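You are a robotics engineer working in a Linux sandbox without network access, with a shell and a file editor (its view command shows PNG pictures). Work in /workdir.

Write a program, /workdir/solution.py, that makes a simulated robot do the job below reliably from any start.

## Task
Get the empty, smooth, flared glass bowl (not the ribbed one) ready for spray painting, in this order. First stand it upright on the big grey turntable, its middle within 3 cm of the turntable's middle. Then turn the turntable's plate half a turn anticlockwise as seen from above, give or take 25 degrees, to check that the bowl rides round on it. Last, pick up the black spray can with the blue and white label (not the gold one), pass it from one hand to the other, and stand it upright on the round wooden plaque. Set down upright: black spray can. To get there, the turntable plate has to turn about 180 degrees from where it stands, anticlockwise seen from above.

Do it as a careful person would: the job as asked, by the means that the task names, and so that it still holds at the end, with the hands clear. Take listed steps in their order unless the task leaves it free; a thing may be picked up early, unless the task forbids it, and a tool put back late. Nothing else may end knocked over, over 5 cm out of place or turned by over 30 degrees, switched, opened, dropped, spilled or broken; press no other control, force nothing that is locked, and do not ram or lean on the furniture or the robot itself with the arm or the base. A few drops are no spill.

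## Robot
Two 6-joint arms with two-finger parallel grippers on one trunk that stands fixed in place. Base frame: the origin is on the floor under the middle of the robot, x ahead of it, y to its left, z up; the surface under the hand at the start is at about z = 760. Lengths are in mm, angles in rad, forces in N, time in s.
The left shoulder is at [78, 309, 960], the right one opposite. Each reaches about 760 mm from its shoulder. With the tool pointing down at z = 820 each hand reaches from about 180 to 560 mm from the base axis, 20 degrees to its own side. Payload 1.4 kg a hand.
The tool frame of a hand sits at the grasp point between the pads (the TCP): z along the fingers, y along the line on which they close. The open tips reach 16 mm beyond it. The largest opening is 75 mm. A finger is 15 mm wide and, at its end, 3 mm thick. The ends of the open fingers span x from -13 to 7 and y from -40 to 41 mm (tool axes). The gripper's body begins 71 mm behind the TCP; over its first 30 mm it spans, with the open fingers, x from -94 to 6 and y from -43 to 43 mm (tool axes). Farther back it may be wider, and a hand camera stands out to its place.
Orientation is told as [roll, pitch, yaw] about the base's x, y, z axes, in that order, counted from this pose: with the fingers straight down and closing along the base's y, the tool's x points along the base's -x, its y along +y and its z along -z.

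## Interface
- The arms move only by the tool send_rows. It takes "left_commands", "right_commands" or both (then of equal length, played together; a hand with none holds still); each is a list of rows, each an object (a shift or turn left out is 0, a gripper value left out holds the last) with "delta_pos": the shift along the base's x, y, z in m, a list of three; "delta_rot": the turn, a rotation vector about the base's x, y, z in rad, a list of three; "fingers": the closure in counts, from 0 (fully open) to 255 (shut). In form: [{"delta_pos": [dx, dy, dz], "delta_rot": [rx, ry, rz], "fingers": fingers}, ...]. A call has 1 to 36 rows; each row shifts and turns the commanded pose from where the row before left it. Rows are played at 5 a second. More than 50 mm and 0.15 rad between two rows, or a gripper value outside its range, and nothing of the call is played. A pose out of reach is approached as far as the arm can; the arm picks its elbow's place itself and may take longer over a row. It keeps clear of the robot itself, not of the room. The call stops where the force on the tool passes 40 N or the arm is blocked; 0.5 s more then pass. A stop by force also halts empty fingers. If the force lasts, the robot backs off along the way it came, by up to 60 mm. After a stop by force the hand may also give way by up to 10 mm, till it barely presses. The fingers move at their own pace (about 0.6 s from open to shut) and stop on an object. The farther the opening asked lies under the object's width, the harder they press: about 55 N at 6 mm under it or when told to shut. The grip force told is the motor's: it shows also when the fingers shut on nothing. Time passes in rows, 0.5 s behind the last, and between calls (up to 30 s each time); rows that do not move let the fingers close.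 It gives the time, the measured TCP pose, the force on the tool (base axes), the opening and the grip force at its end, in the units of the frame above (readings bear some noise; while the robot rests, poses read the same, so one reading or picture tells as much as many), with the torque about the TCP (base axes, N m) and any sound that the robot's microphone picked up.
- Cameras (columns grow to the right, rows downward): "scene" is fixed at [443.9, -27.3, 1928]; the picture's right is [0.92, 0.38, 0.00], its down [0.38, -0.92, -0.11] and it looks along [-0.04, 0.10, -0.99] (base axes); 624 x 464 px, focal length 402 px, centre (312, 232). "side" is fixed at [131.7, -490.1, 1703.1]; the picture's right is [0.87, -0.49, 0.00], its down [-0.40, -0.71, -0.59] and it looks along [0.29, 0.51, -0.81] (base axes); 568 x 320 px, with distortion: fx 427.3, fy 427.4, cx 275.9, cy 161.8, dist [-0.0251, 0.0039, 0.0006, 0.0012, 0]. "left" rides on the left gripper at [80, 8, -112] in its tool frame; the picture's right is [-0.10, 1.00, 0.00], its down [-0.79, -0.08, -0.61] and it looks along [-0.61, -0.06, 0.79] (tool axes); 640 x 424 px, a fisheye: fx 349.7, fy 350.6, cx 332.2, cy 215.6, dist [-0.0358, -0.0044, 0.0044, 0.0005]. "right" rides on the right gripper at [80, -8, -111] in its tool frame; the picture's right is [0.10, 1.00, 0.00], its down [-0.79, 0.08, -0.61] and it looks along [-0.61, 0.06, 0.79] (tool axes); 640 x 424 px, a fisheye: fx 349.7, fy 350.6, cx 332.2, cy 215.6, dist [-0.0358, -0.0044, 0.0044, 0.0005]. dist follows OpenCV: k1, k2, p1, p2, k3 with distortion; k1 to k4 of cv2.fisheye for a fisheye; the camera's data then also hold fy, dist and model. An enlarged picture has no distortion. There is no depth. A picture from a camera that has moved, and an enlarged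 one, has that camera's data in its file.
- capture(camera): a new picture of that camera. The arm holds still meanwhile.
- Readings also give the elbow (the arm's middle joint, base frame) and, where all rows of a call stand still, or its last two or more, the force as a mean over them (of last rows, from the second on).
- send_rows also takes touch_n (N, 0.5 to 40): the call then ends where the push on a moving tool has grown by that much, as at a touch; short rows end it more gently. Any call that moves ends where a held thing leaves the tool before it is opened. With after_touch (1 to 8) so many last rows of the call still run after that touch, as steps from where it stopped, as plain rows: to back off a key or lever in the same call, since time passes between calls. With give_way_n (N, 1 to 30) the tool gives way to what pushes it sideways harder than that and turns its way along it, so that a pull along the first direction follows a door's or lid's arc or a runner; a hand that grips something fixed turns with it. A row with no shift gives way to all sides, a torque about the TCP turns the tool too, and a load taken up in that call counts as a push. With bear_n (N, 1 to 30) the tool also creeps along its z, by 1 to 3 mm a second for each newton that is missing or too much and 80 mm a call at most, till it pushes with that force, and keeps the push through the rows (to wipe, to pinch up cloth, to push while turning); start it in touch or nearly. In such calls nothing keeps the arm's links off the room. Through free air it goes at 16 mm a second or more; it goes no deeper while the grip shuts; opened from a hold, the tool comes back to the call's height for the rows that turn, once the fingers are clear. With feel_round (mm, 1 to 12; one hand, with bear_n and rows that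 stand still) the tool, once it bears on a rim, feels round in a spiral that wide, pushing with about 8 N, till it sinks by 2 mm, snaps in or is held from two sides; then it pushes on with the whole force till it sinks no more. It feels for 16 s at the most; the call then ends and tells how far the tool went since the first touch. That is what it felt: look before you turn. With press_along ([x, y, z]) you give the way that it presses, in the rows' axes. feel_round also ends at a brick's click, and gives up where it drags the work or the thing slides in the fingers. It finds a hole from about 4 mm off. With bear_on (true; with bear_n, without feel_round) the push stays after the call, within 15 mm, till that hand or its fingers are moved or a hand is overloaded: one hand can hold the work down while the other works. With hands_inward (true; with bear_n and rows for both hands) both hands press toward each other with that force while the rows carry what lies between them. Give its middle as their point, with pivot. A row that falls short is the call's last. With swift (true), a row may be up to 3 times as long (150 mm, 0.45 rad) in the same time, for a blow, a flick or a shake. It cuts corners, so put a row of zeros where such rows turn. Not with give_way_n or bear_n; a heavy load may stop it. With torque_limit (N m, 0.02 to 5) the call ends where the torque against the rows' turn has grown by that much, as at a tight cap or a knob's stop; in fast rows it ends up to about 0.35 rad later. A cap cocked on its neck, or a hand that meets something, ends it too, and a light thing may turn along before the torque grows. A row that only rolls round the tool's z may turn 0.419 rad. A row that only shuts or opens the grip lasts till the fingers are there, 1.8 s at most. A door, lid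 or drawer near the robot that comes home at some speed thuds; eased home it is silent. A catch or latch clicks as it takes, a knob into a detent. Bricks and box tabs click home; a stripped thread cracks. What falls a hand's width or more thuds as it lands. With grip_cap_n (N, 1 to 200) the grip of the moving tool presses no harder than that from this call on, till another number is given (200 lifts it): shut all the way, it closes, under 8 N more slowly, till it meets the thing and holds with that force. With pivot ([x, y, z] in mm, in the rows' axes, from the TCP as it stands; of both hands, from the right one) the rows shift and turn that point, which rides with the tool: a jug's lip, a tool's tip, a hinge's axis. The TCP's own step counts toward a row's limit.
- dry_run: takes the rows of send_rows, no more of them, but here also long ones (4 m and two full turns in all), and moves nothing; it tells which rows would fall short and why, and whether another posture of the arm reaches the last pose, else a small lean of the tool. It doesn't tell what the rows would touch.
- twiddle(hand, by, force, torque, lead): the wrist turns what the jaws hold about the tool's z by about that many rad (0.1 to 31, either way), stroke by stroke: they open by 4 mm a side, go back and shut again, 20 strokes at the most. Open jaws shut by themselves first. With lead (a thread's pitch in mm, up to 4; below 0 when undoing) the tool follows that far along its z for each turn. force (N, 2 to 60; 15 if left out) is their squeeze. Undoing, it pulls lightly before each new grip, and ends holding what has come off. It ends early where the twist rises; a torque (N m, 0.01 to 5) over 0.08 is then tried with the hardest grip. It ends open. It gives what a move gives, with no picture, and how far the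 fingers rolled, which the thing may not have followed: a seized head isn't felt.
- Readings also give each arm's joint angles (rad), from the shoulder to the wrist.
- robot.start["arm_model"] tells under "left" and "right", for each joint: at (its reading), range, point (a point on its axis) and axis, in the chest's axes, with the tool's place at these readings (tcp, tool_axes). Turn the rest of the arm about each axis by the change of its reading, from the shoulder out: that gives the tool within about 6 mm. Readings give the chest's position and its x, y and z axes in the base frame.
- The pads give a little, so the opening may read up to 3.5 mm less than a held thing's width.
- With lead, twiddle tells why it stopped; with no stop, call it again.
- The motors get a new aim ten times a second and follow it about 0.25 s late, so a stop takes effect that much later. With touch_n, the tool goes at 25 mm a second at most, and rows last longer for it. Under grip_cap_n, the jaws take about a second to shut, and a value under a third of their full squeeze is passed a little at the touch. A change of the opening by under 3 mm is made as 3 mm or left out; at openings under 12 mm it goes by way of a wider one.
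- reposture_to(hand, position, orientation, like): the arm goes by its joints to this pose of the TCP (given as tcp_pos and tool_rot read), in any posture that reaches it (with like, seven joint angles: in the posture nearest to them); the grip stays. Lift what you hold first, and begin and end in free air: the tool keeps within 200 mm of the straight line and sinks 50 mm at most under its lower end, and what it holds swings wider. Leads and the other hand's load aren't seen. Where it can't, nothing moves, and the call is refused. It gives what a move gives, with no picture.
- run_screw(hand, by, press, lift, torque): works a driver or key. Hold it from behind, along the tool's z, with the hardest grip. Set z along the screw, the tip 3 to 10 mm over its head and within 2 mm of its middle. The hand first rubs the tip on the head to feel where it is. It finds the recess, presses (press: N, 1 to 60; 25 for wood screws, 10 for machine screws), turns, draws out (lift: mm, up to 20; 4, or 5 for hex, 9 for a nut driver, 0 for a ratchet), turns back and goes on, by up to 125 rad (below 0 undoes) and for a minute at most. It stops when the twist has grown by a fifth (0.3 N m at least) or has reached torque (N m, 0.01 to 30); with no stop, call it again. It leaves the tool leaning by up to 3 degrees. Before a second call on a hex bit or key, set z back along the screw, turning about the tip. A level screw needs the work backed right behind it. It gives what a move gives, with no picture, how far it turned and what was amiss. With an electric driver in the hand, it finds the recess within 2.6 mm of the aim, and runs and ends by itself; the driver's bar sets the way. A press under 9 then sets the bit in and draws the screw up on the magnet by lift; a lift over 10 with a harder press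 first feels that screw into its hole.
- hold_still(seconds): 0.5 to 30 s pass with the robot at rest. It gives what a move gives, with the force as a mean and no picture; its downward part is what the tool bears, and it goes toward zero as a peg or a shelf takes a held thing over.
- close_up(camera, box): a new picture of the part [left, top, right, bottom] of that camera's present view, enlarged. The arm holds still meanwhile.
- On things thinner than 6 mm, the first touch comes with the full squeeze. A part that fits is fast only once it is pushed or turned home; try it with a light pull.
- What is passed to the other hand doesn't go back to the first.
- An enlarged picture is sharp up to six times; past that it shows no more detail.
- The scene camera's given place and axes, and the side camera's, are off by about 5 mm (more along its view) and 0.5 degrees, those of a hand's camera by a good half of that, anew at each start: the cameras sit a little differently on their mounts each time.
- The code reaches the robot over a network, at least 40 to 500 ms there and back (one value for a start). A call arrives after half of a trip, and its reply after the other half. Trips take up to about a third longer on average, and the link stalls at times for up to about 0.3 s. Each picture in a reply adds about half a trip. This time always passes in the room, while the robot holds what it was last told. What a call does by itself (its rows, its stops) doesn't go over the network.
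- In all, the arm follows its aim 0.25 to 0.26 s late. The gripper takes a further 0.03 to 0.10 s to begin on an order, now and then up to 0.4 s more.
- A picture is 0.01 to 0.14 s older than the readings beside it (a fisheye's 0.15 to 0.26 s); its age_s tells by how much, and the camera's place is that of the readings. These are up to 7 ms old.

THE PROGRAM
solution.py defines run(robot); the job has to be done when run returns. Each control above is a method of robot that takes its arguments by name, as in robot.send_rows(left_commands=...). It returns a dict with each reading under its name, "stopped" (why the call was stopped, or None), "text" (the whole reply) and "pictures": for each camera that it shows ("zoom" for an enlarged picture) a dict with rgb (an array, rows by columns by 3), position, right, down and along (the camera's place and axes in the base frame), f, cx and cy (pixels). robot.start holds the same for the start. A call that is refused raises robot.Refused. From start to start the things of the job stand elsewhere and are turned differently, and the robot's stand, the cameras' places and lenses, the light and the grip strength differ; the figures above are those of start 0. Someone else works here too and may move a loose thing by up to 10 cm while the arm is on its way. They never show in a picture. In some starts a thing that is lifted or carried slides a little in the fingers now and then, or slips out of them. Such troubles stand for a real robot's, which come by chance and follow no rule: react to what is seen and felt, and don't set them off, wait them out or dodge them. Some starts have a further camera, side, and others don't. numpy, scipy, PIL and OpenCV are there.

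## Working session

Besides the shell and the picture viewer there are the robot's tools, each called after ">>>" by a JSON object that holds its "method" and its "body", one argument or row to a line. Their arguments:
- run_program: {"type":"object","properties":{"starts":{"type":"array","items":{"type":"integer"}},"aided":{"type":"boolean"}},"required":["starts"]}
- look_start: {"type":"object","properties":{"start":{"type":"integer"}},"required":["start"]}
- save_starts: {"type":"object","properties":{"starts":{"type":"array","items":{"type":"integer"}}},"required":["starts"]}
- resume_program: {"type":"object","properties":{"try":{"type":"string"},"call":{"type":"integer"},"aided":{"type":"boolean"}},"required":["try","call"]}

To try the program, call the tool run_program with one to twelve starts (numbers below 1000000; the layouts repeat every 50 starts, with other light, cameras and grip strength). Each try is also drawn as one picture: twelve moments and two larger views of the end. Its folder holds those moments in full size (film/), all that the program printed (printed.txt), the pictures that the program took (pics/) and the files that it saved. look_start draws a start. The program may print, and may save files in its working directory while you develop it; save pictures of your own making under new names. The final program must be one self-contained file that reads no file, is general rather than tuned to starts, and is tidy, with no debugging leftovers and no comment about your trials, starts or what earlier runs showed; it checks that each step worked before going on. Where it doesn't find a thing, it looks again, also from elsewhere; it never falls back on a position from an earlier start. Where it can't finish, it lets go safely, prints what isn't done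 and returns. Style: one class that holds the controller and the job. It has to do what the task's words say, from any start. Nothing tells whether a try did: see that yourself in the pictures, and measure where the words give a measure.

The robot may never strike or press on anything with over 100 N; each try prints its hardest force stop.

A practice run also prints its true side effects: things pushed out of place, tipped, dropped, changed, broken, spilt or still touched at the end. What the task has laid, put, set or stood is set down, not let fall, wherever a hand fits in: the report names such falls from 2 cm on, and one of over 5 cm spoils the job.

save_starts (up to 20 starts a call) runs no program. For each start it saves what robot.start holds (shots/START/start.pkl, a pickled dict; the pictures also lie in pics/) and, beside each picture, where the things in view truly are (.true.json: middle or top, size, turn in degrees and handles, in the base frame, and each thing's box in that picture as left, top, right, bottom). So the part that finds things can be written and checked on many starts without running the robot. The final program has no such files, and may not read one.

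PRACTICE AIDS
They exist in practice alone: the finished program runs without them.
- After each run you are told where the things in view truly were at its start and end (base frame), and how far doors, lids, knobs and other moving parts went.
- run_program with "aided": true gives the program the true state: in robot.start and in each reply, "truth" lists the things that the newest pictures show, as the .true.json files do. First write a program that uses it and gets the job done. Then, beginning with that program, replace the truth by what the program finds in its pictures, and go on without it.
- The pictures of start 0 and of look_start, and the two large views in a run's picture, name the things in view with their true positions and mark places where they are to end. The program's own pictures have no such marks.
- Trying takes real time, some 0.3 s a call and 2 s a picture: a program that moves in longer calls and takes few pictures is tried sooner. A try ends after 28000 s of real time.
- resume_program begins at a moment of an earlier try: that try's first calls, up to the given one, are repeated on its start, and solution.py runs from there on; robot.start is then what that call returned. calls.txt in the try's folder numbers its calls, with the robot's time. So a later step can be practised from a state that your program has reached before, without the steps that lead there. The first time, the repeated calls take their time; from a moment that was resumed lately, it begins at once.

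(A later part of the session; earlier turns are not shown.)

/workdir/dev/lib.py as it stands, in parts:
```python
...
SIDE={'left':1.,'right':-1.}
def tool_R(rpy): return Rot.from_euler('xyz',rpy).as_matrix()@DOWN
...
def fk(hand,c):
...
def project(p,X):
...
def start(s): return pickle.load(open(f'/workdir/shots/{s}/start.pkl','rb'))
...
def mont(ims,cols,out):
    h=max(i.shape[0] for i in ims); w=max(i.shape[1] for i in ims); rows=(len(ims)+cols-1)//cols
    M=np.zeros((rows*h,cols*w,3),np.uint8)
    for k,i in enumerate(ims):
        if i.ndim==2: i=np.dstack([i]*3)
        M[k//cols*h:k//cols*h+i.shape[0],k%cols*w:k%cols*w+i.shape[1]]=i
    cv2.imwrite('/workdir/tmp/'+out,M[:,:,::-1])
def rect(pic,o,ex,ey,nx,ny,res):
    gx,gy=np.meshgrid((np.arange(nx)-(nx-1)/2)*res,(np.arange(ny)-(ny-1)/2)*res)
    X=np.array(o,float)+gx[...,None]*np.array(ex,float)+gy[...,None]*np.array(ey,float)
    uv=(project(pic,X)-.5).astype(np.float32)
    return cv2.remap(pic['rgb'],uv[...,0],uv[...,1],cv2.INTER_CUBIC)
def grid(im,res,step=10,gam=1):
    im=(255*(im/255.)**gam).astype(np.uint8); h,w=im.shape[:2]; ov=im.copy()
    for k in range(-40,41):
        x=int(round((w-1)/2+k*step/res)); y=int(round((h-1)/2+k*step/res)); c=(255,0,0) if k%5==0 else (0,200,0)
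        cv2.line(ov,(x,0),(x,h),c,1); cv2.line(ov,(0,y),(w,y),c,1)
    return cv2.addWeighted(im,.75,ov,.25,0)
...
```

```bash
cd /workdir/dev; python3 t7.py > ../tmp/t7.txt; tail -1 ../tmp/t7.txt; cat > t8.py <<'E'
from vis import *
np.set_printoptions(precision=1,suppress=True,linewidth=200)
out=pickle.load(open('../tmp/err.pkl','rb'))
def jac(h,c):
    p,R,_=fk(h,c); J=[]
    for i in range(6):
        d=np.zeros(6); d[i]=1e-4; p1,R1,_=fk(h,c+d); J.append(np.r_[p1-p,Rot.from_matrix(R1@R.T).as_rotvec()]/1e-4)
    return np.array(J).T
for s in out:
  for h in SIDE:
    D=[d for d in out[s] if d[0]==h and d[4]>45]
    print(s,h,len(D))
    for name in('joint','joint+tool'):
        A=[];b=[];AA=[]
        for _,c,th,H,sc,P,R in D:
            J=jac(h,c)
            if name!='joint': J=np.hstack([J,np.kron(np.eye(2),R)])
            W=np.linalg.cholesky(np.linalg.inv(np.linalg.inv(H+1e-6*np.eye(6))+np.diag([2,2,2,.007,.007,.007])**2)).T
            A.append(W@J); b.append(-W@th); AA.append(J)
        pr=np.r_[[.05]*6,[4]*3,[.05]*3][:J.shape[1]]
        x=np.linalg.lstsq(np.vstack(A+[np.diag(1/pr)]),np.r_[np.concatenate(b),0*pr],rcond=None)[0]
        res=np.array([J@x+d[2] for J,d in zip(AA,D)])*[1,1,1,57,57,57]
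        print('  ',name,x*np.r_[[57.3]*6,[1]*3,[57.3]*3][:len(x)],'rms',np.sqrt((res**2).mean(0)),'raw',np.sqrt(np.mean([(d[2]*[1,1,1,57,57,57])**2 for d in D],0)))
E
python3 t8.py
```

```text
0.34067726135253906
8 left 7
   joint [-0.3 -2.   2.4 -2.2  0.8  0.9] rms [6.4 7.1 4.2 0.3 0.9 0.6] raw [7.9 6.3 5.2 1.  2.5 0.7]
   joint+tool [-0.6 -1.1  2.3 -2.9  0.9  0.9  1.5  2.3 -8.4  0.3 -0.2 -0.1] rms [5.7 4.4 3.6 0.3 0.8 0.8] raw [7.9 6.3 5.2 1.  2.5 0.7]
8 right 16
   joint [ 0.3 -0.1  0.8 -0.4  0.1 -2.6] rms [2.5 3.1 2.8 0.5 0.6 0.5] raw [2.7 4.4 4.7 1.6 1.4 1.9]
   joint+tool [ 0.1 -0.6  0.8  0.1  0.1 -1.4 -0.2  0.2  4.3 -0.1  0.  -1.4] rms [2.1 2.5 2.3 0.5 0.6 0.4] raw [2.7 4.4 4.7 1.6 1.4 1.9]
14 left 13
   joint [ 0.   3.  -3.   4.2  1.4  0.3] rms [4.1 5.4 3.4 0.6 0.9 0.6] raw [ 4.2  5.9 11.8  2.2  3.8  0.7]
   joint+tool [ 0.4  2.3 -2.8  4.6  1.5  0.1 -1.7 -1.1  6.9  0.5  0.3  0.5] rms [2.9 4.2 3.2 0.7 0.8 0.6] raw [ 4.2  5.9 11.8  2.2  3.8  0.7]
14 right 15
   joint [ 0.2  0.5 -0.2  0.7 -0.1 -1.8] rms [4.8 6.1 6.2 0.8 0.9 0.4] raw [4.5 6.1 6.  1.5 1.  1.4]
   joint+tool [-0.2 -0.   0.1  1.   0.1 -0.9 -3.7  0.9  3.9  0.1  0.5 -1.2] rms [4.2 6.7 3.9 0.8 0.8 0.4] raw [4.5 6.1 6.  1.5 1.  1.4]
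29 left 11
   joint [-0.6 -4.   6.2 -6.7  0.8 -2.9] rms [8.9 6.5 5.8 0.7 1.1 0.6] raw [9.3 6.3 7.6 2.2 3.3 2.2]
   joint+tool [-1.  -3.4  6.1 -7.2  0.9 -1.8 -1.2 -0.3 -5.9 -0.2 -0.4 -1.4] rms [8.7 5.8 5.6 0.6 1.2 0.7] raw [9.3 6.3 7.6 2.2 3.3 2.2]
29 right 16
   joint [ 0.3  2.5 -2.7  3.6 -2.2 -0.3] rms [5.  7.1 5.  0.6 0.7 0.7] raw [6.4 7.1 7.8 3.2 2.4 0.9]
   joint+tool [ 0.   1.1 -2.2  4.3 -2.  -0.7 -3.6 -2.2  8.4  0.3  0.3  0.4] rms [3.5 4.5 4.1 0.6 0.7 0.7] raw [6.4 7.1 7.8 3.2 2.4 0.9]
```

View /workdir/tmp/f14.png

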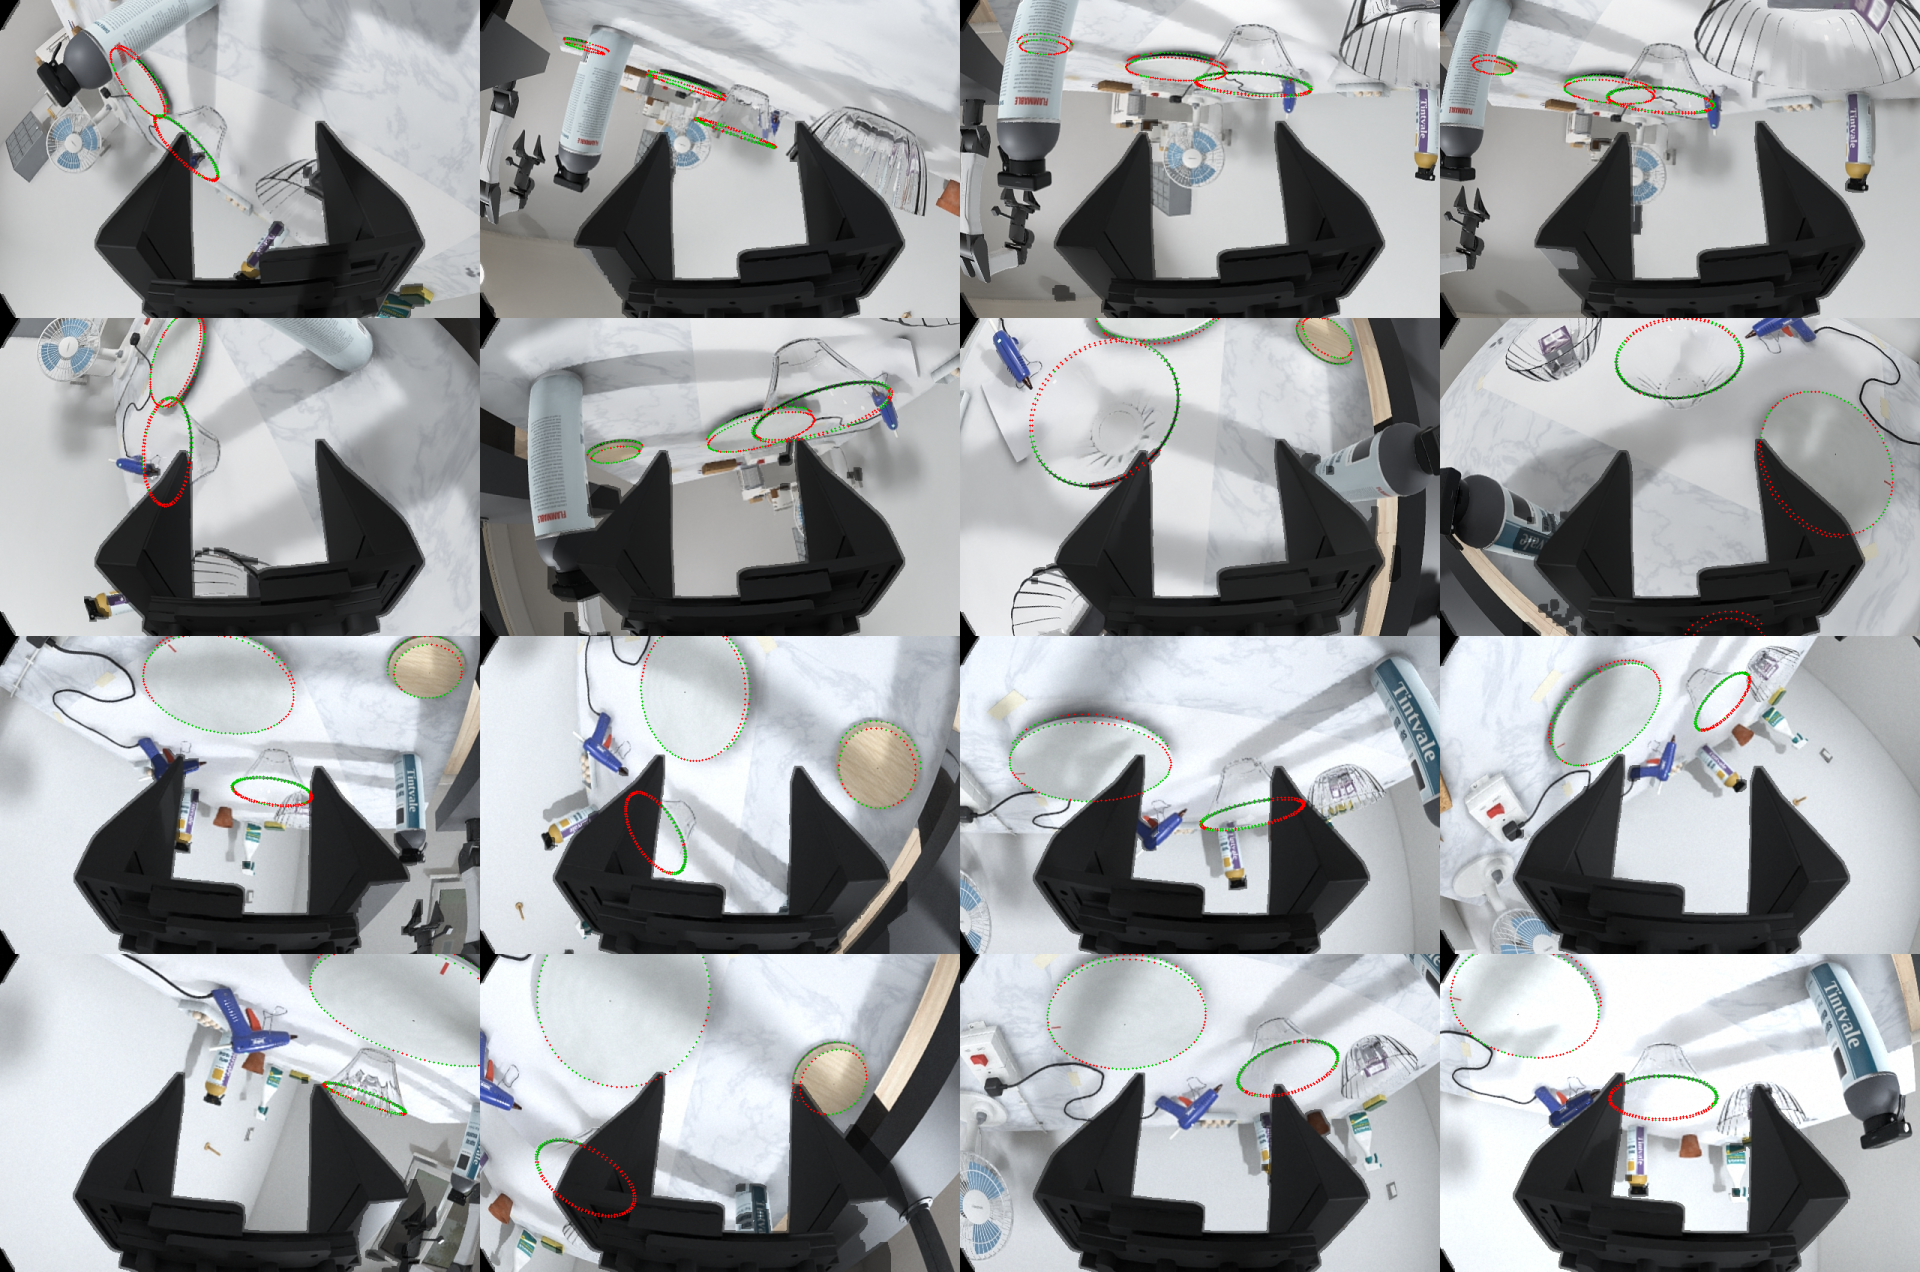

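```bash
cd /workdir/dev; cat > t9.py <<'E'
from vis import *
np.set_printoptions(precision=1,suppress=True,linewidth=200)
for h in SIDE:
    rows=[]
    for s in range(40):
        d=start(s); p=d['pictures'][h]; P=np.array(d[h+'_tcp_pos']);R=tool_R(d[h+'_tool_rot'])
        g=p['rgb'].mean(-1); r=[]
        for sg in(-1,1):
            u,v=project(p,P+R@[6,sg*39,16]); box=g[int(v)-18:int(v)+18,int(u)-18:int(u)+18]
            bg=np.median(box[:6]); 
            if bg<130 or box[:6].std()>15: r+=[np.nan]*4; continue
            m=box<(bg+box.min())/2; ys,xs=np.nonzero(m); top=ys.min()
            r+=[int(u)-18+xs[ys<=top+3].mean()+.5,int(v)-18+top,u,v]
        rows.append(r)
    a=np.array(rows); print(h,'seen',np.nanmean(a[:,[0,1,4,5]],0),np.nanstd(a[:,[0,1,4,5]],0),'pred sd',np.nanstd(a[:,[2,3,6,7]],0),'diff',np.nanmean(a[:,[0,1,4,5]]-a[:,[2,3,6,7]],0),np.nanstd(a[:,[0,1,4,5]]-a[:,[2,3,6,7]],0))
E
python3 t9.py
```

```text
left seen [241.2 177.9 423.5 162.6] [3.9 3.5 4.8 4. ] pred sd [2.  1.9 2.1 2. ] diff [-1.1 -1.1  1.8 -1. ] [4.6 4.  5.2 4.9]
right seen [240.8 164.4 421.4 179.5] [4.7 4.2 4.5 3.8] pred sd [0.7 0.8 0.8 0.8] diff [-1.  -0.4 -1.1 -0.4] [4.7 4.3 4.8 3.8]
```

```bash
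cd /workdir/dev; cat > t10.py <<'E'
from vis import *
ims=[]
for h in SIDE:
    A=[[],[],[]]
    for s in range(40):
        d=start(s); p=dict(d['pictures'][h]); P=np.array(d[h+'_tcp_pos']);R=tool_R(d[h+'_tool_rot'])
        A[0].append(rect(p,P+R@[6,0,-20],R[:,1],R[:,2]*-1,640,440,.25))
        A[1].append(rect(p,P+R@[-30,37.5,-20],R[:,0],R[:,2]*-1,440,440,.25))
        A[2].append(rect(p,P+R@[-30,-37.5,-20],R[:,0],R[:,2]*-1,440,440,.25))
    ims.append(np.hstack([grid(np.median(a,0).astype(np.uint8),.25,gam=.7) for a in A]))
mont(ims,1,'m0.png')
E
python3 t10.py
```

```text
(no output)
```

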